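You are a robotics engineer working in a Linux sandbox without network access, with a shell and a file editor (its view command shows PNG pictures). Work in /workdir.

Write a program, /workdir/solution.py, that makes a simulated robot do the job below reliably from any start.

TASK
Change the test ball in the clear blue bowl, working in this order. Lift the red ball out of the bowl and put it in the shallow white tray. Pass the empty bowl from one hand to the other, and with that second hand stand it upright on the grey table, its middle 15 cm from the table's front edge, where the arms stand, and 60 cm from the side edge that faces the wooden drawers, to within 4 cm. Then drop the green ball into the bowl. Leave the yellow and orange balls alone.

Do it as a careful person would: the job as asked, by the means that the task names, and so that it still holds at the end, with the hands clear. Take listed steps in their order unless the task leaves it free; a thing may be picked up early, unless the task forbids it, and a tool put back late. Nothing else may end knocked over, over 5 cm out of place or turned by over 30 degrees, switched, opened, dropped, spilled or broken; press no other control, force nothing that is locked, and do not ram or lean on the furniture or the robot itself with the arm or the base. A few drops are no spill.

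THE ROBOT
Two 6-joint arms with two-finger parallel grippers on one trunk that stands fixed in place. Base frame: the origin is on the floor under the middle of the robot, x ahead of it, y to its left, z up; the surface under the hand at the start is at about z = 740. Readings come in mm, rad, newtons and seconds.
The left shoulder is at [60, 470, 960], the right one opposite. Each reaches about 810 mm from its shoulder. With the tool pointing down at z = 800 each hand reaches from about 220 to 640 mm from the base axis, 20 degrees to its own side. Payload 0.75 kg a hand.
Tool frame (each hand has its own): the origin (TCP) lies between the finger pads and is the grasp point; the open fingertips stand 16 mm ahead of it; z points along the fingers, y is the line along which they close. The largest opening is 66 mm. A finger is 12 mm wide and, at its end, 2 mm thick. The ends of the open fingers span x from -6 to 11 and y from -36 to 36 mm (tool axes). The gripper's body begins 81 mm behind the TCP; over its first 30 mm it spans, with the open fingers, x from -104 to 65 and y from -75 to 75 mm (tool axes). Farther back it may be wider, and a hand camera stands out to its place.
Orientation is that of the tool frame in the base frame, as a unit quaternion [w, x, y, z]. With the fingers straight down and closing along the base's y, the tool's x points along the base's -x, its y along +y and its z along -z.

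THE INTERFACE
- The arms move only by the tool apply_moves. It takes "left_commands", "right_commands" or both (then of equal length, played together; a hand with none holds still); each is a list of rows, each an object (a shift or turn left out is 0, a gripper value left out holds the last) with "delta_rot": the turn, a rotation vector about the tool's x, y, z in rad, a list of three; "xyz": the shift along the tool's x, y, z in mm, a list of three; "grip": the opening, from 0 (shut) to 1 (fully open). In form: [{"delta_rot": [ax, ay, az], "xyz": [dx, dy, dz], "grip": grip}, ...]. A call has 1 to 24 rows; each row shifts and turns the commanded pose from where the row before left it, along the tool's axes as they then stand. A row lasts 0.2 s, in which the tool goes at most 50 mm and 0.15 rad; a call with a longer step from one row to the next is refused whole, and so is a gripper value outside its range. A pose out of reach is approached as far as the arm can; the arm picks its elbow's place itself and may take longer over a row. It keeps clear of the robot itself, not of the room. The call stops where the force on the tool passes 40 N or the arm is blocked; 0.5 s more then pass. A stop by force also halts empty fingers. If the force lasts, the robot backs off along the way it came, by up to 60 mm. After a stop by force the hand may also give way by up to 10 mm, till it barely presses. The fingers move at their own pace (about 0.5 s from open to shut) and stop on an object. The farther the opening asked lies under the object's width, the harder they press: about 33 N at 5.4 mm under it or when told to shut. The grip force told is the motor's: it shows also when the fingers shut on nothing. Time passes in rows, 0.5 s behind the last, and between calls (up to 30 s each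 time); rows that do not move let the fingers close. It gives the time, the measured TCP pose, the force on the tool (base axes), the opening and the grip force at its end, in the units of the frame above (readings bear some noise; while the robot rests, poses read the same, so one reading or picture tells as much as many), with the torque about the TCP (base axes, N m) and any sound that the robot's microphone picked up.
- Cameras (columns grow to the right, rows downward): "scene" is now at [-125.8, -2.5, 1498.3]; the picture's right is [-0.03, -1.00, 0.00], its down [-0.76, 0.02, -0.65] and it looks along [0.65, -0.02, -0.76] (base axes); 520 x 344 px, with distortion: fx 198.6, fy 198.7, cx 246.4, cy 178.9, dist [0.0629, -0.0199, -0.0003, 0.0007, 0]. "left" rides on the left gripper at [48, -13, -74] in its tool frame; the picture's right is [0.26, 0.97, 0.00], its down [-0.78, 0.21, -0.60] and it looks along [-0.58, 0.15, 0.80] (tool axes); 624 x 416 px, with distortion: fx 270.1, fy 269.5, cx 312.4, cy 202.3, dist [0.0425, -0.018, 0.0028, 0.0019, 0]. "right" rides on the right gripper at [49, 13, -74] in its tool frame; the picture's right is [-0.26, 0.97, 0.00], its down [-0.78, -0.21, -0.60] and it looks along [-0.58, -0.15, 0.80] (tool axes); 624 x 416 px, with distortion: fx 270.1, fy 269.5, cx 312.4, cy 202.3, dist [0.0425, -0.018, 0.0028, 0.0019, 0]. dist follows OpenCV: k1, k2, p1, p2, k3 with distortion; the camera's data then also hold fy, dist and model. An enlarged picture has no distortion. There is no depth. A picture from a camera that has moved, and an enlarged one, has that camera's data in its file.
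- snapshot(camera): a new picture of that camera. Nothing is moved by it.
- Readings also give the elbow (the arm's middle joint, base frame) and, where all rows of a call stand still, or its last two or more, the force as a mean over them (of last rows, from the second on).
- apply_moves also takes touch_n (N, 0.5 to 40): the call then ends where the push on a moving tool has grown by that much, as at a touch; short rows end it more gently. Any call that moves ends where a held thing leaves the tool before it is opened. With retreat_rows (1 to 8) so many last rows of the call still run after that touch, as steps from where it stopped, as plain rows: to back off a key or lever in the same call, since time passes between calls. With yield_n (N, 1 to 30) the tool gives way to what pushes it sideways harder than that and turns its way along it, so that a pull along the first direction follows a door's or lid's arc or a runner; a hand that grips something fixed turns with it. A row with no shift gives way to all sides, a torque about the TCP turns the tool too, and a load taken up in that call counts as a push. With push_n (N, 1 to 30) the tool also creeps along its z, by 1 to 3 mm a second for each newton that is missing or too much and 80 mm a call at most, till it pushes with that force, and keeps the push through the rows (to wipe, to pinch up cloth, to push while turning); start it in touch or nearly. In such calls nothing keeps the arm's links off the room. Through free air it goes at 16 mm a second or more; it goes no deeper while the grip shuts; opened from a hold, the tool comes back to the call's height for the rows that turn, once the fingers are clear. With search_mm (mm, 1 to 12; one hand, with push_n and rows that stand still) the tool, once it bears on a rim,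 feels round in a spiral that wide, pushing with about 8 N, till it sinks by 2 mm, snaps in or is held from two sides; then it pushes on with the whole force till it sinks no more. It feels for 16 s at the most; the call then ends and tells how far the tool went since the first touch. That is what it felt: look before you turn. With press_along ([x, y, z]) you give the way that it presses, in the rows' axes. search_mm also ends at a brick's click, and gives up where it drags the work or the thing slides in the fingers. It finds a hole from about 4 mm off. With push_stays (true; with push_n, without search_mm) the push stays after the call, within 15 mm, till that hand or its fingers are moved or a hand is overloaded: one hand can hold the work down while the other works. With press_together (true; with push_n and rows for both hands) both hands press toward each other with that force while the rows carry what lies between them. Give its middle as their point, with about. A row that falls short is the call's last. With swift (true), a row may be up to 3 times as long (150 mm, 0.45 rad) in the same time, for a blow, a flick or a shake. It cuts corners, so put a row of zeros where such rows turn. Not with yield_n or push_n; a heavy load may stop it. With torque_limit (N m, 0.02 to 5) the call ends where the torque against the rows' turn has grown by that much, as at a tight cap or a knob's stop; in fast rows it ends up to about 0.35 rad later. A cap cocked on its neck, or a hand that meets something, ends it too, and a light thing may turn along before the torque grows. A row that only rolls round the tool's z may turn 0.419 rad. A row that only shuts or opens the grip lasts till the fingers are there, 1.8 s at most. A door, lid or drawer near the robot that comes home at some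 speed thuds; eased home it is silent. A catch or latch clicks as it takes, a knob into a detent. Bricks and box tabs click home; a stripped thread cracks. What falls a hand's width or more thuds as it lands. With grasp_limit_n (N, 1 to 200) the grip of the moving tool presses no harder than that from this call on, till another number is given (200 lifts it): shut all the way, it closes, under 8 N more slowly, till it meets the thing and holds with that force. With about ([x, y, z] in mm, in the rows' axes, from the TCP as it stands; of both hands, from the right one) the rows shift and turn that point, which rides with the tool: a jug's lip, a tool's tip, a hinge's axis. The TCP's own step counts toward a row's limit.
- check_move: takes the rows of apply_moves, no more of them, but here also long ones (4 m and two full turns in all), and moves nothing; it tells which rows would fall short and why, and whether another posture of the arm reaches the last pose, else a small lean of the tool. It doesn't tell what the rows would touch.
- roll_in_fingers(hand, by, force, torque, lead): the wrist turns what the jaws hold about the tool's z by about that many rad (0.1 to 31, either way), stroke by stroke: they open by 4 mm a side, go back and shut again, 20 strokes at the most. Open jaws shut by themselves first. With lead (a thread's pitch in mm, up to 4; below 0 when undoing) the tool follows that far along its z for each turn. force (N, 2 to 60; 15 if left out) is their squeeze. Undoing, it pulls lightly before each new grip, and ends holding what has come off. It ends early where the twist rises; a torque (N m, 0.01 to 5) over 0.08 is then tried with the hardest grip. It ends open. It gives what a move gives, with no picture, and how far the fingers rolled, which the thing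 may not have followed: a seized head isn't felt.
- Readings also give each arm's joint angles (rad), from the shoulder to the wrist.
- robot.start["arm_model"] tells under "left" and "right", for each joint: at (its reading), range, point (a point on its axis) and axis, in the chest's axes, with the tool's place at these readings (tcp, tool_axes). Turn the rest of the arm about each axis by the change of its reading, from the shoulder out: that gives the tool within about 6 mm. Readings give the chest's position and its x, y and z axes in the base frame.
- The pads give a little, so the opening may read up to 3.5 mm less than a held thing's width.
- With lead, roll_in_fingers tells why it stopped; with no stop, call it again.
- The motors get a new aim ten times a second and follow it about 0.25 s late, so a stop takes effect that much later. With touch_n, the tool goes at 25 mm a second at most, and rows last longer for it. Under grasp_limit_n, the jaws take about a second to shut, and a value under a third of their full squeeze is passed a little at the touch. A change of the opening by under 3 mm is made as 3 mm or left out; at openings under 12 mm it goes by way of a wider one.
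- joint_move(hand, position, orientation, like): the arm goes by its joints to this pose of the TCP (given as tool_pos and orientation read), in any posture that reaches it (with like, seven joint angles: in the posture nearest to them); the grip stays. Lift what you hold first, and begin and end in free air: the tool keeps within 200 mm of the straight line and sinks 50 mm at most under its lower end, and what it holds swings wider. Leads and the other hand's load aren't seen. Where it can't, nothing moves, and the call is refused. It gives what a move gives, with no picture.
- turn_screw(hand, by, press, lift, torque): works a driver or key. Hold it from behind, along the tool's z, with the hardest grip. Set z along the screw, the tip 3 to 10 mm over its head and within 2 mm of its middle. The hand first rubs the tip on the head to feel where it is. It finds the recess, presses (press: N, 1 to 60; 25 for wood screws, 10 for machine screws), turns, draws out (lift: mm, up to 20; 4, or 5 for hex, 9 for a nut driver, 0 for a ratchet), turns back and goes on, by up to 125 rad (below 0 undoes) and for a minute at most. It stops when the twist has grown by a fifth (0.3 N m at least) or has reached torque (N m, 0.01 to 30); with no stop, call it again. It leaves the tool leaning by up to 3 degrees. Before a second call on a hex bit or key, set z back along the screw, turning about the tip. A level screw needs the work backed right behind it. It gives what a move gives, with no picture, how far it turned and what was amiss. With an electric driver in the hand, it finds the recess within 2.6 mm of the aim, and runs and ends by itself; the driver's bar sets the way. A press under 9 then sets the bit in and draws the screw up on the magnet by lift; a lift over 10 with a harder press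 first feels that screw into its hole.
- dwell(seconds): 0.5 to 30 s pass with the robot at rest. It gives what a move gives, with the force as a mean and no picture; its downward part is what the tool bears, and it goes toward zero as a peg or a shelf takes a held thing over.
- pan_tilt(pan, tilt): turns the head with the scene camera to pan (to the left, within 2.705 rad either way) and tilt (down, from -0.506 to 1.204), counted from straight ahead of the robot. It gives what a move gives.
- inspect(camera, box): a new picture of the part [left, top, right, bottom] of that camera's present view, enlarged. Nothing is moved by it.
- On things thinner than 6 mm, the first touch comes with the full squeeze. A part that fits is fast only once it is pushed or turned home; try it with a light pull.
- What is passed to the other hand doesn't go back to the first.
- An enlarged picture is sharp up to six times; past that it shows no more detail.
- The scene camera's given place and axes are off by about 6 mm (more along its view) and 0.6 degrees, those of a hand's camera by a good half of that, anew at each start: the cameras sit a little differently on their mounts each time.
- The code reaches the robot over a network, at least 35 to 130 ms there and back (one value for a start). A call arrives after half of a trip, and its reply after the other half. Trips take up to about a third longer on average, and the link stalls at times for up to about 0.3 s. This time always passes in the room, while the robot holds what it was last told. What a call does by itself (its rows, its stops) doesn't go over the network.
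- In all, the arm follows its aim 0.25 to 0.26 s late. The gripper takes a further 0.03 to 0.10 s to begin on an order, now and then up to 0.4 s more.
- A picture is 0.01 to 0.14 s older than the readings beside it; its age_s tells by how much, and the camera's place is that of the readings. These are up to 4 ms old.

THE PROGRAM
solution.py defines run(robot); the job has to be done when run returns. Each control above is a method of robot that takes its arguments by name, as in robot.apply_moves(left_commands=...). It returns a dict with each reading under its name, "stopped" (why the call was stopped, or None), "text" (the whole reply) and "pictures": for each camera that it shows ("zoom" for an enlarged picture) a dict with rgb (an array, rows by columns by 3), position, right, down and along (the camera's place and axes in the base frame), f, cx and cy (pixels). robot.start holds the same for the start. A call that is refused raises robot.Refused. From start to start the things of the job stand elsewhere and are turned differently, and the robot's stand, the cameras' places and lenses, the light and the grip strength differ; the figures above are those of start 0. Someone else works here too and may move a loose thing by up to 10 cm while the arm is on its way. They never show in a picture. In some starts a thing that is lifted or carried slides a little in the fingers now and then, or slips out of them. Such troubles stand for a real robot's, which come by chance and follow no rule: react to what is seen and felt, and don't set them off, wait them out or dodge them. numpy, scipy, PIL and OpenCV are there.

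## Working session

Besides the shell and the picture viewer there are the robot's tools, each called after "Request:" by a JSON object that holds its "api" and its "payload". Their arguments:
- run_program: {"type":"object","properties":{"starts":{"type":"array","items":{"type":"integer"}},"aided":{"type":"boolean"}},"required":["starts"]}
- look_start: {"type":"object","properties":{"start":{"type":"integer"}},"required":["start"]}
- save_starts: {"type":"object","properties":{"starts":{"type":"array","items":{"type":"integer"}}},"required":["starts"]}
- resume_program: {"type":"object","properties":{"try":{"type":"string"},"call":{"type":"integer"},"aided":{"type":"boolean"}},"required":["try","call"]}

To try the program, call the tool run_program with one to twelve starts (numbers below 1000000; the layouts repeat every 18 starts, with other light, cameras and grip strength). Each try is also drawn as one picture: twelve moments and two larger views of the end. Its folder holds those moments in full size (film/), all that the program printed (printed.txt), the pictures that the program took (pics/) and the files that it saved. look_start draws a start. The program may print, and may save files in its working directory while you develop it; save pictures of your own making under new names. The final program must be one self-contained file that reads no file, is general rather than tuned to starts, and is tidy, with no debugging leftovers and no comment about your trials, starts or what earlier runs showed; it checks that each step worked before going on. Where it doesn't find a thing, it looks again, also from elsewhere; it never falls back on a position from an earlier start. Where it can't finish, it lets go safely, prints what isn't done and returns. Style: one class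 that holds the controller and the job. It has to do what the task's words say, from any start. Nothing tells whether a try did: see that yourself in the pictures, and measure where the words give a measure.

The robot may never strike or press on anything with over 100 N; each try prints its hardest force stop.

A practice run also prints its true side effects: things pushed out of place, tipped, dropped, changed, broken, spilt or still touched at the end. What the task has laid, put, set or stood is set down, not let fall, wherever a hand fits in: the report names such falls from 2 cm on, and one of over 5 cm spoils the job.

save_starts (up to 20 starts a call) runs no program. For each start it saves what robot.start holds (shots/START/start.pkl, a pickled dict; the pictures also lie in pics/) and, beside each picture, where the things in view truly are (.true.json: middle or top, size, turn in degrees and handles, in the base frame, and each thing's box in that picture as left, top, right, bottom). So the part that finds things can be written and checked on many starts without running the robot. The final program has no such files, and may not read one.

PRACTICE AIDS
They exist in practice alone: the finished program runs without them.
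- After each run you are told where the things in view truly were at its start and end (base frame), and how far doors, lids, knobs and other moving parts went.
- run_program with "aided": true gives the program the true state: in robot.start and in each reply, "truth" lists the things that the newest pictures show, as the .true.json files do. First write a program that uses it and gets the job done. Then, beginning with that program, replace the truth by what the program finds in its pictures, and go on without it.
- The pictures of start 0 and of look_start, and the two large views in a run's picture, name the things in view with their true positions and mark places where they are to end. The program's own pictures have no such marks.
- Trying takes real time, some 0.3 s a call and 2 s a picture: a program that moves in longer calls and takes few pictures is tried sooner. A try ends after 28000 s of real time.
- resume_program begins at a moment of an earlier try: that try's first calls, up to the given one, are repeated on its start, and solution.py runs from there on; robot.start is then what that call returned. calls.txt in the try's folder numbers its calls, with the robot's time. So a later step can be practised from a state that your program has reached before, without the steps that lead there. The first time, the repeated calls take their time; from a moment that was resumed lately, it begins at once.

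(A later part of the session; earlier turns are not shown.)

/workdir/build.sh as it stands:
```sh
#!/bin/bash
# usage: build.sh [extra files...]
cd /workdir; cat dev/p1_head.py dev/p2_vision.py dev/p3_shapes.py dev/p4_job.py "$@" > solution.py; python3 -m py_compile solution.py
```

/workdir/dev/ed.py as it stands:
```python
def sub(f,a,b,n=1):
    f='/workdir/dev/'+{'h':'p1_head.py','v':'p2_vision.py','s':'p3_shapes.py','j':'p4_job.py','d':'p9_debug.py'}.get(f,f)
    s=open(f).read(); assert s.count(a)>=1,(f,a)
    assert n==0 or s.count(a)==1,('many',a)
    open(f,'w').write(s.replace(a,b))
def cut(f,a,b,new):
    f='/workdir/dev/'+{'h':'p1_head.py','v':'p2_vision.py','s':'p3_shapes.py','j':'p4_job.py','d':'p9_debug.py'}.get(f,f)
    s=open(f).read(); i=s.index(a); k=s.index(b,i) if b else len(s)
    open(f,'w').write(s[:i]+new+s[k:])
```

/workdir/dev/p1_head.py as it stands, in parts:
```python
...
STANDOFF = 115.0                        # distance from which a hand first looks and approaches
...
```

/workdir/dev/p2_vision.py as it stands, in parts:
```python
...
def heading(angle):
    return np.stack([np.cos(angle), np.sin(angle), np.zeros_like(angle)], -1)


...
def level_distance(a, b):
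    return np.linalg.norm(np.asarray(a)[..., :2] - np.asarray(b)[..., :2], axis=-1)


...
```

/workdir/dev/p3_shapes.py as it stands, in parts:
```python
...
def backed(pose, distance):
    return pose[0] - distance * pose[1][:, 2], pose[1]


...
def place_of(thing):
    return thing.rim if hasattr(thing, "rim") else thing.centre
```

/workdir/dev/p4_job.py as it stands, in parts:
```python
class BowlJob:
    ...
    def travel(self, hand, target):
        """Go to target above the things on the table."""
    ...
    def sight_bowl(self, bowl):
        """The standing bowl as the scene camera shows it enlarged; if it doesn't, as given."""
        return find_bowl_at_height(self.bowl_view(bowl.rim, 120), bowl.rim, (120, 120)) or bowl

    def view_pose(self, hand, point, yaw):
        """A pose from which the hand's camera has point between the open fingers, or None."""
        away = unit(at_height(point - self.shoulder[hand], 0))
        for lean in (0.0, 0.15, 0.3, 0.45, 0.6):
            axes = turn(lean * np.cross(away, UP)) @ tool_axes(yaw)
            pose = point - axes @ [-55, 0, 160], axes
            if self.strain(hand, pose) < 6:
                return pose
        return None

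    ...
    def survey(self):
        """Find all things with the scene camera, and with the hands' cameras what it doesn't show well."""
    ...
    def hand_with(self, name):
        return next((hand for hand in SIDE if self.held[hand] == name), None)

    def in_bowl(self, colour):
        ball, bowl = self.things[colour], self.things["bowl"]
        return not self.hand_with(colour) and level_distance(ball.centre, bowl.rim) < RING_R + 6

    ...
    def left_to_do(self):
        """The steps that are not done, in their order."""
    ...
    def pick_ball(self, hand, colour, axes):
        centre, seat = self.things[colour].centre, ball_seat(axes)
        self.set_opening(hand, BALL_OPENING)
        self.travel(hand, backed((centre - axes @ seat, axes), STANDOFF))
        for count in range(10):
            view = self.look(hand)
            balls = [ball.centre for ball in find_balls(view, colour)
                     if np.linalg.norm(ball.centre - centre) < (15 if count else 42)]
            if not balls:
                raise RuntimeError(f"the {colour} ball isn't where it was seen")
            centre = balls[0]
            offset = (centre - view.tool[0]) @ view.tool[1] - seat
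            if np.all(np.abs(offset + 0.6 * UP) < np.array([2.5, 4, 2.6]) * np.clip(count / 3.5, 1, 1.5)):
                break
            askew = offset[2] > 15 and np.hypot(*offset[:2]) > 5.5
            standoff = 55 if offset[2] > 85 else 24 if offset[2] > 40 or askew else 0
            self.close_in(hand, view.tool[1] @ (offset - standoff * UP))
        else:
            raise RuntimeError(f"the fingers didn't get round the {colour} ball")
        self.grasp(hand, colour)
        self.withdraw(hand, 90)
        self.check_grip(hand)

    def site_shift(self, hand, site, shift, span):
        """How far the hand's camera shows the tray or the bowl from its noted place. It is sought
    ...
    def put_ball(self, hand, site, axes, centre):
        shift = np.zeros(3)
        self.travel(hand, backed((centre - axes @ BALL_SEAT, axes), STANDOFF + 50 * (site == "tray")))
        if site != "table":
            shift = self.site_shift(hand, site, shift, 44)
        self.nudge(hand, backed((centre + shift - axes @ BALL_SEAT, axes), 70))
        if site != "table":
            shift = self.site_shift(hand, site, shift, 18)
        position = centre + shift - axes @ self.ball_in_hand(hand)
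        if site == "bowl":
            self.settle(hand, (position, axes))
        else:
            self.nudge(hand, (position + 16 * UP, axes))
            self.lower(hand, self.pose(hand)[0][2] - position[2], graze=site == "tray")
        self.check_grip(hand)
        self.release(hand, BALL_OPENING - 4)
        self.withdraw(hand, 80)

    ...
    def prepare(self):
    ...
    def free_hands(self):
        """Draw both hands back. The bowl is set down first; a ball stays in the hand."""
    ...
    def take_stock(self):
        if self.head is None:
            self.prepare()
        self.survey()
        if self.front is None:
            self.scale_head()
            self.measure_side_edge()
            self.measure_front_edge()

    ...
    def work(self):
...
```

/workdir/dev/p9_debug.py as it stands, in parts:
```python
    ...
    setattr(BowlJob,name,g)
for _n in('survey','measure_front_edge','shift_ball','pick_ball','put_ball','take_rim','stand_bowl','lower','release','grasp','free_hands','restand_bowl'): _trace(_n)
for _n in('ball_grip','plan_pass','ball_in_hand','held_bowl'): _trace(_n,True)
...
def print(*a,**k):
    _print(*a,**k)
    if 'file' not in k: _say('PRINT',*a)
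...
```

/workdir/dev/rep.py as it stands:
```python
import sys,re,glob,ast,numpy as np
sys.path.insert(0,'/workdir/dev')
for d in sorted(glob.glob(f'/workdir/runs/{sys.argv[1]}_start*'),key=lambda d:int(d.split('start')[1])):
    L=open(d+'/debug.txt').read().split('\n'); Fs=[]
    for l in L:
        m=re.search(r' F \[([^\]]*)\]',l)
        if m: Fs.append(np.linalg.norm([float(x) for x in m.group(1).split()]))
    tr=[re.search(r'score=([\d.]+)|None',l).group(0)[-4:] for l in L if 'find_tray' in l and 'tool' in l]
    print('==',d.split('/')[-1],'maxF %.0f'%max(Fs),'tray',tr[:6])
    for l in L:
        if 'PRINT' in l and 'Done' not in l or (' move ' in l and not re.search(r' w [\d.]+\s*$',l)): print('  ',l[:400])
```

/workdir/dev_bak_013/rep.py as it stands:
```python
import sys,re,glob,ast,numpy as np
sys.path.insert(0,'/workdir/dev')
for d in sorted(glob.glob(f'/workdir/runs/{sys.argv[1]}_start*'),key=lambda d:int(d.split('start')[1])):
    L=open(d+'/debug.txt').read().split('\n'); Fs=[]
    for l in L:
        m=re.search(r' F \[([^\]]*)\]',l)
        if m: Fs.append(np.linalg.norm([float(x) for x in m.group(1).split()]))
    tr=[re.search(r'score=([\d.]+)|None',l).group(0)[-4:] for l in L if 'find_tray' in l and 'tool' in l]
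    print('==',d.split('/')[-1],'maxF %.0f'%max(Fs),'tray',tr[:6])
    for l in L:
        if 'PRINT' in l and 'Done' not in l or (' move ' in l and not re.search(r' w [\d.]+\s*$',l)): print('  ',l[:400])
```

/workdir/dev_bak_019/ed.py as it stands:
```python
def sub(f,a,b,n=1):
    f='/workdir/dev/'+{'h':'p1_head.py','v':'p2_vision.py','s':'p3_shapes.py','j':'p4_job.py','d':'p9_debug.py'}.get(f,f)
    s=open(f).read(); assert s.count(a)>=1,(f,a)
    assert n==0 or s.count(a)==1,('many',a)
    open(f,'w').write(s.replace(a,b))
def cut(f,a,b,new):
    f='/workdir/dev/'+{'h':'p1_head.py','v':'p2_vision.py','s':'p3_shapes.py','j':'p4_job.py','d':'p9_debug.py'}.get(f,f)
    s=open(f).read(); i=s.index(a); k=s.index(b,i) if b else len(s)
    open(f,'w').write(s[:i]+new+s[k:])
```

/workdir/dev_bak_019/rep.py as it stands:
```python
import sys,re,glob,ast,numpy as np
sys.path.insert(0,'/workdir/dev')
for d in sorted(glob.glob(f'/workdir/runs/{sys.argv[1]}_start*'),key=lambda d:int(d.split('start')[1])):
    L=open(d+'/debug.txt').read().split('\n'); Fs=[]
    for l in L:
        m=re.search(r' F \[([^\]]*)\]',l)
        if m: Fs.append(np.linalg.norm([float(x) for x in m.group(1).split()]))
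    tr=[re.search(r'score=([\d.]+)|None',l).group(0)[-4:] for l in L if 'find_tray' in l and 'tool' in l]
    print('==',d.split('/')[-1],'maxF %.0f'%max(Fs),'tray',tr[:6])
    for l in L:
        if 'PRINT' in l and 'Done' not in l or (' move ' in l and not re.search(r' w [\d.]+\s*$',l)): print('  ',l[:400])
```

```bash
cd /workdir && cat > /tmp/e.py <<'E'
exec(open('/workdir/dev/ed.py').read())
sub('j','''    def view_pose(self, hand, point, yaw):''','''    def check_bowl_place(self):
        """Before a hand goes down beside the bowl: it must not have been moved into the way."""
        known = self.things["bowl"]
        if level_distance(self.sight_bowl(known).rim, known.rim) > 20:
            raise RuntimeError("the bowl has been moved")

    def view_pose(self, hand, point, yaw):''')
sub('j','''        self.travel(hand, backed((centre - axes @ seat, axes), STANDOFF))
''','''        self.travel(hand, backed((centre - axes @ seat, axes), STANDOFF))
        if not self.in_bowl(colour):
            self.check_bowl_place()
''')
sub('j','''        if site != "table":
            shift = self.site_shift(hand, site, shift, 44)
''','''        if site != "bowl":
            self.check_bowl_place()
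        if site != "table":
            shift = self.site_shift(hand, site, shift, 44)
''')
sub('j','''            self.prepare()
        self.survey()
''','''            self.prepare()
        if self.hand_with("bowl"):
            self.free_hands()
        self.survey()
''')
sub('d',"'free_hands','restand_bowl')","'free_hands','restand_bowl','check_bowl_place')")
E
python3 /tmp/e.py && ./build.sh dev/p9_debug.py
```

```text
(no output)
```

Request:
{"api": "run_program", "payload": {"starts": [2002,107,110,108,109,113,114,117,101,116], "aided": true}}

```text
start 2002: the program ran to its end; ended at 172 s after 131 calls; force stops 0; side effects: none; picture: runs/021_start2002/film.png
truly, at the start (base frame, mm): ball middle [460.0, -1.0, 757.0], turned -90.0 degrees; ball tray middle [460.0, -161.0, 752.0], turned -90.0 degrees; bowl middle [460.0, -1.0, 778.0], turned -90.0 degrees; table front strip top [420.0, 118.0, 740.0], turned -90.0 degrees; ball middle [520.0, 109.0, 753.0], turned -90.0 degrees; ball middle [442.0, -201.0, 757.0], turned -90.0 degrees; ball middle [478.0, -201.0, 757.0], turned -90.0 degrees
truly, at the end (base frame, mm): ball middle [451.0, -142.0, 757.0], turned -135.0 degrees; ball tray middle [460.0, -161.0, 752.0], turned -90.0 degrees; bowl middle [429.0, 107.0, 778.0], turned -100.0 degrees; table front strip top [420.0, 118.0, 740.0], turned -90.0 degrees; ball middle [429.0, 110.0, 757.0], turned 16.0 degrees; ball middle [442.0, -201.0, 757.0], turned -90.0 degrees; ball middle [478.0, -201.0, 757.0], turned -90.0 degrees
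Done; the bowl stands 2 mm from its mark.

start 107: the program ran to its end; ended at 174 s after 127 calls; force stops 0; side effects: none; picture: runs/021_start107/film.png
truly, at the start (base frame, mm): ball middle [360.0, -60.0, 757.0], turned -90.0 degrees; ball tray middle [360.0, -220.0, 752.0], turned -90.0 degrees; bowl middle [360.0, -60.0, 778.0], turned -90.0 degrees; table front strip top [320.0, 168.0, 740.0], turned -90.0 degrees; ball middle [435.0, 124.0, 753.0], turned -22.0 degrees; ball middle [378.0, -260.0, 757.0], turned -90.0 degrees; ball middle [342.0, -260.0, 757.0], turned -90.0 degrees
truly, at the end (base frame, mm): ball middle [358.0, -208.0, 757.0], turned 40.0 degrees; ball tray middle [360.0, -220.0, 752.0], turned -90.0 degrees; bowl middle [331.0, 159.0, 778.0], turned -102.0 degrees; table front strip top [320.0, 168.0, 740.0], turned -90.0 degrees; ball middle [331.0, 159.0, 757.0], turned -52.0 degrees; ball middle [378.0, -260.0, 757.0], turned -90.0 degrees; ball middle [342.0, -260.0, 757.0], turned -90.0 degrees
Done; the bowl stands 4 mm from its mark.

start 110: the program ran to its end; ended at 149 s after 114 calls; force stops 0; side effects: none; picture: runs/021_start110/film.png
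truly, at the start (base frame, mm): ball middle [360.0, -57.0, 757.0], turned -90.0 degrees; ball tray middle [360.0, -217.0, 752.0], turned -90.0 degrees; bowl middle [360.0, -57.0, 778.0], turned -90.0 degrees; table front strip top [320.0, 218.0, 740.0], turned -90.0 degrees; ball middle [426.0, 124.0, 753.0], turned 87.0 degrees; ball middle [342.0, -257.0, 757.0], turned -90.0 degrees; ball middle [378.0, -257.0, 757.0], turned -90.0 degrees
truly, at the end (base frame, mm): ball middle [362.0, -200.0, 757.0], turned 151.0 degrees; ball tray middle [360.0, -217.0, 752.0], turned -90.0 degrees; bowl middle [329.0, 205.0, 778.0], turned -99.0 degrees; table front strip top [320.0, 218.0, 740.0], turned -90.0 degrees; ball middle [333.0, 206.0, 757.0], turned 87.0 degrees; ball middle [378.0, -257.0, 757.0], turned -90.0 degrees; ball middle [342.0, -257.0, 757.0], turned -90.0 degrees
Done; the bowl stands 6 mm from its mark.

start 108: the program ran to its end; ended at 155 s after 127 calls; force stops 0; side effects: none; picture: runs/021_start108/film.png
truly, at the start (base frame, mm): ball middle [410.0, 7.0, 757.0], turned -90.0 degrees; ball tray middle [410.0, -153.0, 752.0], turned -90.0 degrees; bowl middle [410.0, 7.0, 778.0], turned -90.0 degrees; table front strip top [370.0, 118.0, 740.0], turned -90.0 degrees; ball middle [463.0, 238.0, 753.0], turned -52.0 degrees; ball middle [392.0, -193.0, 757.0], turned -90.0 degrees; ball middle [428.0, -193.0, 757.0], turned -90.0 degrees
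truly, at the end (base frame, mm): ball middle [401.0, -129.0, 757.0], turned -151.0 degrees; ball tray middle [410.0, -153.0, 752.0], turned -90.0 degrees; bowl middle [376.0, 114.0, 778.0], turned -112.0 degrees; table front strip top [370.0, 118.0, 740.0], turned -90.0 degrees; ball middle [376.0, 114.0, 757.0], turned -67.0 degrees; ball middle [392.0, -193.0, 757.0], turned -90.0 degrees; ball middle [428.0, -193.0, 757.0], turned -90.0 degrees
Done; the bowl stands 2 mm from its mark.

start 109: the program ran to its end; ended at 157 s after 123 calls; force stops 0; side effects: none; picture: runs/021_start109/film.png
truly, at the start (base frame, mm): ball middle [410.0, -148.0, 757.0], turned -90.0 degrees; ball tray middle [410.0, -308.0, 752.0], turned -90.0 degrees; bowl middle [410.0, -148.0, 778.0], turned -90.0 degrees; table front strip top [370.0, 118.0, 740.0], turned -90.0 degrees; ball middle [422.0, 15.0, 753.0], turned -9.0 degrees; ball middle [392.0, -348.0, 757.0], turned -90.0 degrees; ball middle [428.0, -348.0, 757.0], turned -90.0 degrees
truly, at the end (base frame, mm): ball middle [404.0, -281.0, 757.0], turned 151.0 degrees; ball tray middle [410.0, -308.0, 752.0], turned -90.0 degrees; bowl middle [384.0, 112.0, 778.0], turned -102.0 degrees; table front strip top [370.0, 118.0, 740.0], turned -90.0 degrees; ball middle [380.0, 115.0, 757.0], turned 5.0 degrees; ball middle [392.0, -348.0, 757.0], turned -90.0 degrees; ball middle [428.0, -348.0, 757.0], turned -90.0 degrees
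Done; the bowl stands 3 mm from its mark.

start 113: the program ran to its end; ended at 160 s after 120 calls; force stops 0; side effects: none; picture: runs/021_start113/film.png
truly, at the start (base frame, mm): ball middle [410.0, -106.0, 757.0], turned -90.0 degrees; ball tray middle [410.0, -266.0, 752.0], turned -90.0 degrees; bowl middle [410.0, -106.0, 778.0], turned -90.0 degrees; table front strip top [370.0, 168.0, 740.0], turned -90.0 degrees; ball middle [342.0, 0.0, 753.0], turned -147.0 degrees; ball middle [392.0, -306.0, 757.0], turned -90.0 degrees; ball middle [428.0, -306.0, 757.0], turned -90.0 degrees
truly, at the end (base frame, mm): ball middle [400.0, -239.0, 757.0], turned 47.0 degrees; ball tray middle [410.0, -266.0, 752.0], turned -90.0 degrees; bowl middle [379.0, 158.0, 778.0], turned -101.0 degrees; table front strip top [370.0, 168.0, 740.0], turned -90.0 degrees; ball middle [383.0, 162.0, 757.0], turned -132.0 degrees; ball middle [392.0, -306.0, 757.0], turned -90.0 degrees; ball middle [428.0, -306.0, 757.0], turned -90.0 degrees
Done; the bowl stands 4 mm from its mark.

start 114: the program ran to its end; ended at 155 s after 120 calls; force stops 0; side effects: none; picture: runs/021_start114/film.png
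truly, at the start (base frame, mm): ball middle [360.0, -143.0, 757.0], turned -90.0 degrees; ball tray middle [360.0, -303.0, 752.0], turned -90.0 degrees; bowl middle [360.0, -143.0, 778.0], turned -90.0 degrees; table front strip top [320.0, 168.0, 740.0], turned -90.0 degrees; ball middle [428.0, 8.0, 753.0], turned 24.0 degrees; ball middle [342.0, -343.0, 757.0], turned -90.0 degrees; ball middle [378.0, -343.0, 757.0], turned -90.0 degrees
truly, at the end (base frame, mm): ball middle [356.0, -283.0, 757.0], turned 166.0 degrees; ball tray middle [360.0, -303.0, 752.0], turned -90.0 degrees; bowl middle [333.0, 158.0, 778.0], turned -98.0 degrees; table front strip top [320.0, 168.0, 740.0], turned -90.0 degrees; ball middle [333.0, 159.0, 757.0], turned 39.0 degrees; ball middle [378.0, -343.0, 757.0], turned -90.0 degrees; ball middle [342.0, -343.0, 757.0], turned -90.0 degrees
Done; the bowl stands 3 mm from its mark.

start 117: the program ran to its end; ended at 163 s after 126 calls; force stops 0; side effects: none; picture: runs/021_start117/film.png
truly, at the start (base frame, mm): ball middle [460.0, 76.0, 757.0], turned -90.0 degrees; ball tray middle [460.0, -84.0, 752.0], turned -90.0 degrees; bowl middle [460.0, 76.0, 778.0], turned -90.0 degrees; table front strip top [420.0, 118.0, 740.0], turned -90.0 degrees; ball middle [461.0, 256.0, 753.0], turned -141.0 degrees; ball middle [442.0, -124.0, 757.0], turned -90.0 degrees; ball middle [478.0, -124.0, 757.0], turned -90.0 degrees
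truly, at the end (base frame, mm): ball middle [456.0, -62.0, 757.0], turned -136.0 degrees; ball tray middle [460.0, -84.0, 752.0], turned -90.0 degrees; bowl middle [434.0, 115.0, 778.0], turned -91.0 degrees; table front strip top [420.0, 118.0, 740.0], turned -90.0 degrees; ball middle [432.0, 114.0, 757.0], turned -156.0 degrees; ball middle [442.0, -124.0, 757.0], turned -90.0 degrees; ball middle [478.0, -124.0, 757.0], turned -90.0 degrees
Done; the bowl stands 0 mm from its mark.

start 101: the program ran to its end; ended at 163 s after 124 calls; force stops 0; side effects: none; picture: runs/021_start101/film.png
truly, at the start (base frame, mm): ball middle [410.0, 144.0, 757.0], turned -90.0 degrees; ball tray middle [410.0, -16.0, 752.0], turned -90.0 degrees; bowl middle [410.0, 144.0, 778.0], turned -90.0 degrees; table front strip top [370.0, 168.0, 740.0], turned -90.0 degrees; ball middle [393.0, 287.0, 753.0], turned 20.0 degrees; ball middle [392.0, -56.0, 757.0], turned -90.0 degrees; ball middle [428.0, -56.0, 757.0], turned -90.0 degrees
truly, at the end (base frame, mm): ball middle [406.0, 8.0, 757.0], turned 28.0 degrees; ball tray middle [410.0, -16.0, 752.0], turned -90.0 degrees; bowl middle [381.0, 166.0, 778.0], turned -94.0 degrees; table front strip top [370.0, 168.0, 740.0], turned -90.0 degrees; ball middle [384.0, 168.0, 757.0], turned 50.0 degrees; ball middle [392.0, -56.0, 757.0], turned -90.0 degrees; ball middle [428.0, -56.0, 757.0], turned -90.0 degrees
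Done; the bowl stands 3 mm from its mark.

start 116: the program ran to its end; ended at 159 s after 127 calls; force stops 0; side effects: none; picture: runs/021_start116/film.png
truly, at the start (base frame, mm): ball middle [410.0, 16.0, 757.0], turned -90.0 degrees; ball tray middle [410.0, -144.0, 752.0], turned -90.0 degrees; bowl middle [410.0, 16.0, 778.0], turned -90.0 degrees; table front strip top [370.0, 118.0, 740.0], turned -90.0 degrees; ball middle [486.0, 224.0, 753.0], turned -120.0 degrees; ball middle [392.0, -184.0, 757.0], turned -90.0 degrees; ball middle [428.0, -184.0, 757.0], turned -90.0 degrees
truly, at the end (base frame, mm): ball middle [405.0, -121.0, 757.0], turned -140.0 degrees; ball tray middle [410.0, -144.0, 752.0], turned -90.0 degrees; bowl middle [385.0, 106.0, 778.0], turned -83.0 degrees; table front strip top [370.0, 118.0, 740.0], turned -90.0 degrees; ball middle [387.0, 107.0, 757.0], turned -135.0 degrees; ball middle [392.0, -184.0, 757.0], turned -90.0 degrees; ball middle [428.0, -184.0, 757.0], turned -90.0 degrees
Done; the bowl stands 1 mm from its mark.
```

```bash
cd /workdir && cat > /tmp/c.py <<'E'
import glob,re,sys,numpy as np
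for f in sorted(glob.glob(f'runs/{sys.argv[1]}_start*/debug.txt')):
    L=open(f).read().split('\n'); known=None; out=[]
    for i,l in enumerate(L):
        m=re.search(r"'bowl': '<rim=\[([^\]]*)\]",l)
        if m: known=np.array(m.group(1).split(),float)
        if 'check_bowl_place' in l:
            m=re.search(r"rim=\[([^\]]*)\].*cover=([\d.]+)",L[i+1])
            out.append('none' if not m else '%.0fmm c%s'%(np.linalg.norm((np.array(m.group(1).split(),float)-known)[:2]),m.group(2)))
    print(f.split('/')[1],out)
E
python3 /tmp/c.py 021; python3 dev/rep.py 021
```

```text
021_start101 ['3mm c1.00', '3mm c1.00']
021_start107 ['2mm c1.00', '1mm c0.96']
021_start108 ['3mm c0.96', '1mm c0.99']
021_start109 ['4mm c0.67', '0mm c0.97']
021_start110 ['3mm c1.00', '4mm c1.00']
021_start113 ['none', '1mm c0.92']
021_start114 ['2mm c0.61', '2mm c0.95']
021_start116 ['7mm c0.99', '3mm c0.98']
021_start117 ['none', '2mm c1.00']
021_start2002 ['2mm c1.00', '2mm c0.93']
== 021_start101 maxF 27 tray ['0.75', '0.47']
== 021_start107 maxF 24 tray ['0.58', '0.42', 'None']
== 021_start108 maxF 31 tray ['0.51', '0.53']
== 021_start109 maxF 31 tray ['0.72', '0.49']
== 021_start110 maxF 21 tray ['0.72', '0.42']
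== 021_start113 maxF 24 tray ['0.57', '0.52']
== 021_start114 maxF 23 tray ['0.53', '0.36']
== 021_start116 maxF 36 tray ['0.63', '0.49']
== 021_start117 maxF 30 tray ['0.64', '0.64']
== 021_start2002 maxF 37 tray ['0.61', '0.56', 'None']
```

```bash
cd /workdir && cat > dev/p9_mover.py <<'E'
def _main(j):
    rng=np.random.default_rng(int(abs(sum(j.robot.start['left_tool_pos']))*10))
    def jump(*names):
        d=heading(rng.uniform(0,6.28))*rng.choice([25,35,45,60,80,100])
        for n in names: place_of(j.things[n])[:]+=d
        print('virtual move',names,np.round(d))
    done=set(); step=j.next_step
    which=[('red','pass','green'),('tray','pass','bowl2')][rng.integers(2)]
    def next_step():
        todo=j.left_to_do()[0]; key=None
        if 'red' in todo: key=which[0]
        elif 'pass' in todo: key=which[1]
        elif 'green' in todo: key=which[2]
        if key and key not in done:
            done.add(key)
            if key=='red': jump('bowl','red')
            if key=='tray': jump('tray','yellow','orange')
            if key=='pass': jump('bowl')
            if key=='green': jump('green')
            if key=='bowl2':
                put=j.put_ball
                def p(hand,site,axes,centre):
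                    b=j.things['bowl'].rim.copy(); jump('bowl'); j.put_ball=put
                    put(hand,site,axes,centre+j.things['bowl'].rim-b)
                j.put_ball=p
        step()
    j.next_step=next_step
    j.work()
E
./build.sh dev/p9_debug.py dev/p9_mover.py
```

```text
(no output)
```

Request:
{"api": "run_program", "payload": {"starts": [100,101,102,103,104,105,106,108,109,111,113,115], "aided": true}}

```text
start 100: the program ran to its end; ended at 183 s after 141 calls; force stops 0; side effects: none; picture: runs/022_start100/film.png
truly, at the start (base frame, mm): ball middle [410.0, -208.0, 757.0], turned -90.0 degrees; ball tray middle [410.0, -368.0, 752.0], turned -90.0 degrees; bowl middle [410.0, -208.0, 778.0], turned -90.0 degrees; table front strip top [370.0, 168.0, 740.0], turned -90.0 degrees; ball middle [369.0, -36.0, 753.0], turned 128.0 degrees; ball middle [428.0, -408.0, 757.0], turned -90.0 degrees; ball middle [392.0, -408.0, 757.0], turned -90.0 degrees
truly, at the end (base frame, mm): ball middle [410.0, -353.0, 757.0], turned 64.0 degrees; ball tray middle [410.0, -368.0, 752.0], turned -90.0 degrees; bowl middle [375.0, 160.0, 778.0], turned -106.0 degrees; table front strip top [370.0, 168.0, 740.0], turned -90.0 degrees; ball middle [374.0, 157.0, 757.0], turned 143.0 degrees; ball middle [392.0, -408.0, 757.0], turned -90.0 degrees; ball middle [428.0, -408.0, 757.0], turned -90.0 degrees
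virtual move ('bowl', 'red') [ 22. -27.   0.]
Setback: the bowl has been moved
virtual move ('bowl',) [ 20. -29.   0.]
virtual move ('green',) [11. 59.  0.]
Setback: the green ball isn't where it was seen
Done; the bowl stands 7 mm from its mark.

start 101: the program ran to its end; ended at 202 s after 150 calls; force stops 0; side effects: none; picture: runs/022_start101/film.png
truly, at the start (base frame, mm): ball middle [410.0, 144.0, 757.0], turned -90.0 degrees; ball tray middle [410.0, -16.0, 752.0], turned -90.0 degrees; bowl middle [410.0, 144.0, 778.0], turned -90.0 degrees; table front strip top [370.0, 168.0, 740.0], turned -90.0 degrees; ball middle [393.0, 287.0, 753.0], turned 20.0 degrees; ball middle [392.0, -56.0, 757.0], turned -90.0 degrees; ball middle [428.0, -56.0, 757.0], turned -90.0 degrees
truly, at the end (base frame, mm): ball middle [408.0, 10.0, 757.0], turned 14.0 degrees; ball tray middle [410.0, -16.0, 752.0], turned -90.0 degrees; bowl middle [384.0, 162.0, 778.0], turned -102.0 degrees; table front strip top [370.0, 168.0, 740.0], turned -90.0 degrees; ball middle [385.0, 164.0, 757.0], turned 20.0 degrees; ball middle [392.0, -56.0, 757.0], turned -90.0 degrees; ball middle [428.0, -56.0, 757.0], turned -90.0 degrees
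virtual move ('tray', 'yellow', 'orange') [34. 49.  0.]
Setback: the tray isn't where it was seen
virtual move ('bowl',) [ 44. -41.   0.]
Setback: the right hand doesn't see the bowl where it was
virtual move ('bowl',) [-72.  36.   0.]
Setback: the bowl isn't where it was seen
Done; the bowl stands 3 mm from its mark.

start 102: the program ran to its end; ended at 167 s after 133 calls; force stops 0; side effects: none; picture: runs/022_start102/film.png
truly, at the start (base frame, mm): ball middle [460.0, 109.0, 757.0], turned -90.0 degrees; ball tray middle [460.0, -51.0, 752.0], turned -90.0 degrees; bowl middle [460.0, 109.0, 778.0], turned -90.0 degrees; table front strip top [420.0, 168.0, 740.0], turned -90.0 degrees; ball middle [447.0, 291.0, 753.0], turned -52.0 degrees; ball middle [442.0, -91.0, 757.0], turned -90.0 degrees; ball middle [478.0, -91.0, 757.0], turned -90.0 degrees
truly, at the end (base frame, mm): ball middle [451.0, -14.0, 757.0], turned -133.0 degrees; ball tray middle [458.0, -46.0, 752.0], turned -89.0 degrees; bowl middle [435.0, 155.0, 778.0], turned -93.0 degrees; table front strip top [420.0, 168.0, 740.0], turned -90.0 degrees; ball middle [435.0, 158.0, 757.0], turned -66.0 degrees; ball middle [440.0, -87.0, 757.0], turned -89.0 degrees; ball middle [476.0, -86.0, 757.0], turned -89.0 degrees
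virtual move ('tray', 'yellow', 'orange') [ 11. -59.   0.]
Setback: the tray isn't where it was seen
virtual move ('bowl',) [-57. -19.   0.]
virtual move ('bowl',) [ 14. -21.   0.]
Done; the bowl stands 3 mm from its mark.

start 103: the program ran to its end; ended at 182 s after 141 calls; force stops 0; side effects: none; picture: runs/022_start103/film.png
truly, at the start (base frame, mm): ball middle [460.0, -111.0, 757.0], turned -90.0 degrees; ball tray middle [460.0, -271.0, 752.0], turned -90.0 degrees; bowl middle [460.0, -111.0, 778.0], turned -90.0 degrees; table front strip top [420.0, 118.0, 740.0], turned -90.0 degrees; ball middle [533.0, 107.0, 753.0], turned -21.0 degrees; ball middle [442.0, -311.0, 757.0], turned -90.0 degrees; ball middle [478.0, -311.0, 757.0], turned -90.0 degrees
truly, at the end (base frame, mm): ball middle [460.0, -242.0, 757.0], turned -30.0 degrees; ball tray middle [460.0, -271.0, 752.0], turned -90.0 degrees; bowl middle [437.0, 107.0, 778.0], turned -103.0 degrees; table front strip top [420.0, 118.0, 740.0], turned -90.0 degrees; ball middle [435.0, 107.0, 757.0], turned -98.0 degrees; ball middle [442.0, -311.0, 757.0], turned -90.0 degrees; ball middle [478.0, -311.0, 757.0], turned -90.0 degrees
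virtual move ('tray', 'yellow', 'orange') [-34.   7.   0.]
virtual move ('bowl',) [-63.  78.   0.]
Setback: the right hand doesn't see the bowl where it was
virtual move ('bowl',) [ 2. 25.  0.]
Done; the bowl stands 1 mm from its mark.

start 104: the program ran to its end; ended at 206 s after 156 calls; force stops 0; side effects: none; picture: runs/022_start104/film.png
truly, at the start (base frame, mm): ball middle [460.0, -195.0, 757.0], turned -90.0 degrees; ball tray middle [460.0, -355.0, 752.0], turned -90.0 degrees; bowl middle [460.0, -195.0, 778.0], turned -90.0 degrees; table front strip top [420.0, 168.0, 740.0], turned -90.0 degrees; ball middle [492.0, 0.0, 753.0], turned -17.0 degrees; ball middle [442.0, -395.0, 757.0], turned -90.0 degrees; ball middle [478.0, -395.0, 757.0], turned -90.0 degrees
truly, at the end (base frame, mm): ball middle [459.0, -338.0, 757.0], turned 151.0 degrees; ball tray middle [460.0, -355.0, 752.0], turned -90.0 degrees; bowl middle [434.0, 159.0, 778.0], turned -86.0 degrees; table front strip top [420.0, 168.0, 740.0], turned -90.0 degrees; ball middle [433.0, 158.0, 757.0], turned 28.0 degrees; ball middle [442.0, -395.0, 757.0], turned -90.0 degrees; ball middle [478.0, -395.0, 757.0], turned -90.0 degrees
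virtual move ('tray', 'yellow', 'orange') [-21.  56.   0.]
Setback: the tray isn't where it was seen
virtual move ('bowl',) [45. -5.  0.]
Setback: the right hand doesn't see the bowl where it was
virtual move ('bowl',) [100.  -5.   0.]
Setback: the bowl isn't where it was seen
Setback: the left hand was stopped: out of reach
Setback: the left hand was stopped: out of reach
Setback: the left hand was stopped: out of reach
Done; the bowl stands 1 mm from its mark.

start 105: the program ran to its end; ended at 174 s after 139 calls; force stops 0; side effects: none; picture: runs/022_start105/film.png
truly, at the start (base frame, mm): ball middle [410.0, -60.0, 757.0], turned -90.0 degrees; ball tray middle [410.0, -220.0, 752.0], turned -90.0 degrees; bowl middle [410.0, -60.0, 778.0], turned -90.0 degrees; table front strip top [370.0, 168.0, 740.0], turned -90.0 degrees; ball middle [479.0, 111.0, 753.0], turned -73.0 degrees; ball middle [392.0, -260.0, 757.0], turned -90.0 degrees; ball middle [428.0, -260.0, 757.0], turned -90.0 degrees
truly, at the end (base frame, mm): ball middle [404.0, -194.0, 757.0], turned 137.0 degrees; ball tray middle [410.0, -220.0, 752.0], turned -90.0 degrees; bowl middle [382.0, 157.0, 778.0], turned -95.0 degrees; table front strip top [370.0, 168.0, 740.0], turned -90.0 degrees; ball middle [384.0, 157.0, 757.0], turned -101.0 degrees; ball middle [392.0, -260.0, 757.0], turned -90.0 degrees; ball middle [428.0, -260.0, 757.0], turned -90.0 degrees
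virtual move ('tray', 'yellow', 'orange') [ 8. 80.  0.]
Setback: the tray isn't where it was seen
virtual move ('bowl',) [-24.  26.   0.]
virtual move ('bowl',) [-18.  17.   0.]
Done; the bowl stands 1 mm from its mark.

start 106: the program ran to its end; ended at 204 s after 150 calls; force stops 0; side effects: none; picture: runs/022_start106/film.png
truly, at the start (base frame, mm): ball middle [460.0, -144.0, 757.0], turned -90.0 degrees; ball tray middle [460.0, -304.0, 752.0], turned -90.0 degrees; bowl middle [460.0, -144.0, 778.0], turned -90.0 degrees; table front strip top [420.0, 118.0, 740.0], turned -90.0 degrees; ball middle [485.0, -24.0, 753.0], turned 170.0 degrees; ball middle [442.0, -344.0, 757.0], turned -90.0 degrees; ball middle [478.0, -344.0, 757.0], turned -90.0 degrees
truly, at the end (base frame, mm): ball middle [455.0, -282.0, 757.0], turned 151.0 degrees; ball tray middle [460.0, -304.0, 752.0], turned -90.0 degrees; bowl middle [442.0, 109.0, 778.0], turned -95.0 degrees; table front strip top [420.0, 118.0, 740.0], turned -90.0 degrees; ball middle [443.0, 109.0, 757.0], turned 165.0 degrees; ball middle [442.0, -344.0, 757.0], turned -90.0 degrees; ball middle [478.0, -344.0, 757.0], turned -90.0 degrees
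virtual move ('bowl', 'red') [42. 15.  0.]
Setback: the red ball isn't where it was seen
virtual move ('bowl',) [ 11. -33.   0.]
virtual move ('green',) [-47.  65.   0.]
Setback: the green ball isn't where it was seen
Done; the bowl stands 2 mm from its mark.

start 108: the program ran to its end; ended at 194 s after 151 calls; force stops 0; side effects: none; picture: runs/022_start108/film.png
truly, at the start (base frame, mm): ball middle [410.0, 7.0, 757.0], turned -90.0 degrees; ball tray middle [410.0, -153.0, 752.0], turned -90.0 degrees; bowl middle [410.0, 7.0, 778.0], turned -90.0 degrees; table front strip top [370.0, 118.0, 740.0], turned -90.0 degrees; ball middle [463.0, 238.0, 753.0], turned -52.0 degrees; ball middle [392.0, -193.0, 757.0], turned -90.0 degrees; ball middle [428.0, -193.0, 757.0], turned -90.0 degrees
truly, at the end (base frame, mm): ball middle [404.0, -128.0, 757.0], turned -150.0 degrees; ball tray middle [410.0, -153.0, 752.0], turned -90.0 degrees; bowl middle [373.0, 114.0, 778.0], turned -90.0 degrees; table front strip top [370.0, 118.0, 740.0], turned -90.0 degrees; ball middle [372.0, 116.0, 757.0], turned -112.0 degrees; ball middle [392.0, -193.0, 757.0], turned -90.0 degrees; ball middle [428.0, -193.0, 757.0], turned -90.0 degrees
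virtual move ('tray', 'yellow', 'orange') [-60.  -6.   0.]
Setback: the tray isn't where it was seen
virtual move ('bowl',) [20. 78.  0.]
Setback: the right hand doesn't see the bowl where it was
virtual move ('bowl',) [-27.  54.   0.]
Setback: the bowl isn't where it was seen
Done; the bowl stands 5 mm from its mark.

start 109: the program ran to its end; ended at 193 s after 143 calls; force stops 0; side effects: none; picture: runs/022_start109/film.png
truly, at the start (base frame, mm): ball middle [410.0, -148.0, 757.0], turned -90.0 degrees; ball tray middle [410.0, -308.0, 752.0], turned -90.0 degrees; bowl middle [410.0, -148.0, 778.0], turned -90.0 degrees; table front strip top [370.0, 118.0, 740.0], turned -90.0 degrees; ball middle [422.0, 15.0, 753.0], turned -9.0 degrees; ball middle [392.0, -348.0, 757.0], turned -90.0 degrees; ball middle [428.0, -348.0, 757.0], turned -90.0 degrees
truly, at the end (base frame, mm): ball middle [402.0, -280.0, 757.0], turned 63.0 degrees; ball tray middle [410.0, -308.0, 752.0], turned -90.0 degrees; bowl middle [379.0, 108.0, 778.0], turned -94.0 degrees; table front strip top [370.0, 118.0, 740.0], turned -90.0 degrees; ball middle [377.0, 110.0, 757.0], turned -52.0 degrees; ball middle [392.0, -348.0, 757.0], turned -90.0 degrees; ball middle [428.0, -348.0, 757.0], turned -90.0 degrees
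virtual move ('bowl', 'red') [-38.  47.   0.]
Setback: the red ball isn't where it was seen
virtual move ('bowl',) [ 24. -97.   0.]
Setback: the right hand doesn't see the bowl where it was
virtual move ('green',) [16. 31.  0.]
Done; the bowl stands 7 mm from its mark.

start 111: the program ran to its end; ended at 177 s after 134 calls; force stops 0; side effects: none; picture: runs/022_start111/film.png
truly, at the start (base frame, mm): ball middle [460.0, -92.0, 757.0], turned -90.0 degrees; ball tray middle [460.0, -252.0, 752.0], turned -90.0 degrees; bowl middle [460.0, -92.0, 778.0], turned -90.0 degrees; table front strip top [420.0, 218.0, 740.0], turned -90.0 degrees; ball middle [433.0, 36.0, 753.0], turned 167.0 degrees; ball middle [442.0, -292.0, 757.0], turned -90.0 degrees; ball middle [478.0, -292.0, 757.0], turned -90.0 degrees
truly, at the end (base frame, mm): ball middle [456.0, -227.0, 757.0], turned 152.0 degrees; ball tray middle [460.0, -252.0, 752.0], turned -90.0 degrees; bowl middle [427.0, 212.0, 778.0], turned -97.0 degrees; table front strip top [420.0, 218.0, 740.0], turned -90.0 degrees; ball middle [428.0, 215.0, 757.0], turned -177.0 degrees; ball middle [442.0, -292.0, 757.0], turned -90.0 degrees; ball middle [478.0, -292.0, 757.0], turned -90.0 degrees
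virtual move ('tray', 'yellow', 'orange') [-79.  12.   0.]
Setback: the tray isn't where it was seen
virtual move ('bowl',) [22. 27.  0.]
virtual move ('bowl',) [-40. -21.   0.]
Done; the bowl stands 11 mm from its mark.

start 113: the program did not end by itself; ended at 130 s after 96 calls; force stops 0; side effects: none; picture: runs/022_start113/film.png
truly, at the start (base frame, mm): ball middle [410.0, -106.0, 757.0], turned -90.0 degrees; ball tray middle [410.0, -266.0, 752.0], turned -90.0 degrees; bowl middle [410.0, -106.0, 778.0], turned -90.0 degrees; table front strip top [370.0, 168.0, 740.0], turned -90.0 degrees; ball middle [342.0, 0.0, 753.0], turned -147.0 degrees; ball middle [392.0, -306.0, 757.0], turned -90.0 degrees; ball middle [428.0, -306.0, 757.0], turned -90.0 degrees
truly, at the end (base frame, mm): ball middle [400.0, -239.0, 757.0], turned 136.0 degrees; ball tray middle [410.0, -266.0, 752.0], turned -90.0 degrees; bowl middle [385.0, 164.0, 778.0], turned -97.0 degrees; table front strip top [370.0, 168.0, 740.0], turned -90.0 degrees; ball middle [342.0, 0.0, 753.0], turned -147.0 degrees; ball middle [392.0, -306.0, 757.0], turned -90.0 degrees; ball middle [428.0, -306.0, 757.0], turned -90.0 degrees
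virtual move ('bowl', 'red') [  2. -25.   0.]
Setback: the bowl has been moved
virtual move ('bowl',) [  1. -45.   0.]

start 115: the program ran to its end; ended at 211 s after 159 calls; force stops 0; side effects: none; picture: runs/022_start115/film.png
truly, at the start (base frame, mm): ball middle [460.0, 90.0, 757.0], turned -90.0 degrees; ball tray middle [460.0, -70.0, 752.0], turned -90.0 degrees; bowl middle [460.0, 90.0, 778.0], turned -90.0 degrees; table front strip top [420.0, 218.0, 740.0], turned -90.0 degrees; ball middle [520.0, 200.0, 753.0], turned -90.0 degrees; ball middle [442.0, -110.0, 757.0], turned -90.0 degrees; ball middle [478.0, -110.0, 757.0], turned -90.0 degrees
truly, at the end (base frame, mm): ball middle [453.0, -40.0, 757.0], turned -148.0 degrees; ball tray middle [458.0, -67.0, 752.0], turned -90.0 degrees; bowl middle [430.0, 211.0, 778.0], turned -102.0 degrees; table front strip top [420.0, 218.0, 740.0], turned -90.0 degrees; ball middle [431.0, 211.0, 757.0], turned -134.0 degrees; ball middle [440.0, -107.0, 757.0], turned -90.0 degrees; ball middle [476.0, -107.0, 757.0], turned -90.0 degrees
virtual move ('bowl', 'red') [-13.  79.   0.]
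Setback: the red ball isn't where it was seen
virtual move ('bowl',) [-47. -37.   0.]
virtual move ('green',) [-57. -57.   0.]
Setback: the green ball isn't where it was seen
Setback: the left hand was stopped: out of reach
Done; the bowl stands 2 mm from its mark.
```

```bash
cd /workdir && ls -la runs/022_start113; cat runs/022_start113/printed.txt | tail -30; tail -12 runs/022_start113/debug.txt | cut -c1-300; tail -3 runs/022_start113/calls.txt
```

```text
total 1488
drwxr-xr-x   4 agent agent    4096 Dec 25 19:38 .
drwxr-xr-x 137 agent agent    4096 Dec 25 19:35 ..
-rw-r--r--   1 agent agent    1981 Jan  1  1970 calls.txt
-rw-r--r--   1 agent agent   17281 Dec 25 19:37 debug.txt
drwxr-xr-x   2 agent agent    4096 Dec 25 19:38 film
-rw-r--r--   1 agent agent 1401818 Jan  1  1970 film.png
drwxr-xr-x   2 agent agent    4096 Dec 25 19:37 pics
-rw-r--r--   1 agent agent     119 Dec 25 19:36 printed.txt
-rw-r--r--   1 agent agent   66121 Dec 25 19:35 solution.py
virtual move ('bowl', 'red') [  2. -25.   0.]
Setback: the bowl has been moved
virtual move ('bowl',) [  1. -45.   0.]
[ 118.8 #89]    TRUTH [('bowl', [389.0, 161.0, 779.0], 2)]
[ 119.8 #90]       move left 2 pos [384.8 224.7 802.3] lag [-0.8 -1.9 -2.8] F [-1.3  0.2  0. ] w 2.0  
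[ 119.8 #90]    TRUTH [('bowl', [385.0, 164.0, 779.0], 0)]
[ 120.8 #90] release [left 46.00]
[ 120.8 #91]       move left 5 pos [383.6 225.2 802.9] lag [-2.  -1.4 -2.2] F [ 0.2 -0.5 -3.3] w 46.0  
[ 120.8 #91]    TRUTH [('bowl', [385.0, 164.0, 778.0], 0)]
[ 122.6 #92]       move left 2 pos [381.  226.  807.6] lag [-4.6 -0.6 -9.3] F [ 0.3 -1.6 -7.8] w 46.0  
[ 123.6 #93]       move left 8 pos [396.  242.4 883.3] lag [ -5.7   0.1 -10.4] F [-3.2  0.2 -9.2] w 46.0  
[ 125.8 #93] survey []
[ 125.8 #94]       move left 8 pos [ 389.7  338.5 1041.3] lag [-0.3 -1.5 -8.7] F [ 1.1 -1.4 -7.9] w 46.0  
[ 128.0 #95]     find_bowl  -> None 1.2s 
[ 128.0 #95]     find_tray  -> <centre=[ 404. -264.  740.] angle=90.01 score=0.93> 0.4s 
94 128.0 s apply_moves
95 128.1 s inspect
96 129.8 s inspect
```

```bash
cd /workdir && n=$(grep -n "PRINT Setback: the bowl isn't" runs/022_start104/debug.txt | head -1 | cut -d: -f1); sed -n "$((n-5)),+30p" runs/022_start104/debug.txt | cut -c1-360; echo; n=$(grep -n "PRINT Setback: the green" runs/022_start115/debug.txt | head -1 | cut -d: -f1); sed -n "$((n-5)),+16p" runs/022_start115/debug.txt | cut -c1-360
```

```text
[ 164.8 #127] put_ball [left bowl R(x[-0.71  0.7   0.  ] z[ 0.  0. -1.]) [547.5 141.5 767. ]]
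[ 164.8 #128]       move left 10 pos [548.2 137.2 888.2] lag [-1.8 -1.9 -2.3] F [ 1.9 -1.5  0.4] w 22.7  
[ 164.8 #128]    TRUTH [('ball', [548.0, 135.0, 884.0], 26)]
[ 167.5 #129]    TRUTH [('ball', [547.0, 135.0, 883.0], 26)]
[ 167.5 #129]     find_bowl  -> None 0.0s tool [548.2 136.3 888.1]
[ 167.5 #129] PRINT Setback: the bowl isn't where it was seen
[ 167.5 #129] free_hands []
[ 167.5 #129] release [right 42.00]
[ 167.5 #130]       move right 5 pos [ 390.4 -340.2 1045. ] lag [ 0.4 -0.2 -5. ] F [6.3 2.1 2.1] w 43.5  
[ 167.5 #130]    TRUTH [('ball', [545.0, 137.0, 869.0], 28)]
[ 169.1 #131]       move left 2 pos [547.4 138.4 876.1] lag [ -2.6  -0.7 -13.7] F [ 1.3 -1.2 -4.1] w 22.7  
[ 170.1 #132]       move left 2 pos [545.9 139.6 876.1] lag [ -4.1   0.5 -20.7] F [-2.2  0.8 -6.6] w 22.7  
[ 170.1 #132]    TRUTH [('ball', [543.0, 138.0, 869.0], 28)]
[ 171.0 #133]       move left 2 pos [546.  139.5 876.6] lag [ -4.    0.4 -27.2] F [-1.7  1.4 -6.3] w 22.7  ['left hand out of reach, approached as far as the arm can: row 1 (row 1: the arm is stretched; short by 8.0 mm and 0.0 rad)']
[ 171.0 #133]    TRUTH [('ball', [543.0, 138.0, 870.0], 28)]
[ 171.8 #133] PRINT Setback: the left hand was stopped: out of reach
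[ 171.8 #133] free_hands []
[ 171.8 #133] release [right 42.00]
[ 171.8 #134]       move right 5 pos [ 390.2 -340.1 1045. ] lag [ 0.2 -0.1 -5. ] F [4.4 2.  1.8] w 43.5  
[ 173.4 #135]       move left 3 pos [544.2 140.7 882.6] lag [-1.8  1.2 -8.6] F [ 21.1 -14.5  -2.4] w 22.7  ['left hand out of reach, approached as far as the arm can: row 2 (row 2: the arm is stretched; short by 8.0 mm and 0.0 rad)']
[ 173.4 #135]    TRUTH [('ball', [541.0, 140.0, 876.0], 28)]
[ 174.3 #135] PRINT Setback: the left hand was stopped: out of reach
[ 174.3 #135] free_hands []
[ 174.3 #135] release [right 42.00]
[ 174.3 #136]       move right 5 pos [ 390.2 -340.1 1045. ] lag [ 0.2 -0.1 -5. ] F [3.5 1.  1.5] w 43.5  
[ 175.9 #137]       move left 3 pos [544.  141.  916.7] lag [-0.2  0.3 19.8] F [-7.1  4.  -0.5] w 22.7  
[ 175.9 #137]    TRUTH [('ball', [543.0, 139.0, 910.0], 26)]
[ 177.0 #138]       move left 3 pos [544.1 140.9 917.1] lag [-0.7  0.4  1.1] F [-5.4  3.7  1.1] w 22.7  ['left hand out of reach, approached as far as the arm can: row 1 (row 1: the arm is stretched; short by 10.0 mm and 0.0 rad)']
[ 177.0 #138]    TRUTH [('ball', [543.0, 139.0, 911.0], 26)]
[ 177.8 #138] PRINT Setback: the left hand was stopped: out of reach
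[ 177.8 #138] survey []

[ 145.3 #112]       move left 2 pos [ 392.2  338.8 1043.6] lag [ 2.2 -1.2 -6.4] F [ 8.  -3.9  0.7] w 41.9  
[ 148.2 #113]       move left 13 pos [451.2  85.1 863.1] lag [ 2.5  0.5 -0.2] F [-19.   26.9  -1.2] w 41.9  
[ 151.4 #113] check_bowl_place []
[ 151.4 #114]     find_bowl  -> <rim=[441.3 214.  813. ] axis=[-0.4 -0.2 57.3] cover=0.84 score=0.76> 0.2s 
[ 151.4 #115]     find_balls [green] -> [<centre=[530.4 200.1 757.9] score=0.58>] 0.0s tool [451.9  84.1 863.5]
[ 151.4 #115] PRINT Setback: the green ball isn't where it was seen
[ 151.4 #115] free_hands []
[ 151.4 #115] release [right 42.00]
[ 151.4 #116]       move right 5 pos [ 389.3 -340.6 1048.8] lag [-0.7 -0.6 -1.2] F [-1.8 -0.6 -4. ] w 42.9  
[ 153.4 #116] release [left 42.00]
[ 153.4 #117]       move left 5 pos [451.3  84.8 863.2] lag [ 2.6  0.2 -0.1] F [-14.1  19.   -0.3] w 41.9  
[ 155.0 #118]       move left 3 pos [450.6  85.8 870.8] lag [ 1.9  1.2 -6.4] F [-15.7  21.3  -3.2] w 41.9  
[ 156.2 #119]       move left 5 pos [445.4  74.  902. ] lag [ 4.2  6.2 -9.3] F [-3.1  6.1  2.2] w 41.9  ['left hand out of reach, approached as far as the arm can: row 4 (row 4: joint 2 at its end (1 is at the shoulder); short by 11.0 mm and 0.0 rad)']
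[ 157.6 #119] PRINT Setback: the left hand was stopped: out of reach
[ 157.6 #119] free_hands []
[ 157.6 #119] release [right 42.00]
[ 157.6 #120]       move right 5 pos [ 389.6 -340.3 1049.4] lag [-0.4 -0.3 -0.6] F [-1.1  0.  -2.4] w 42.9  
```

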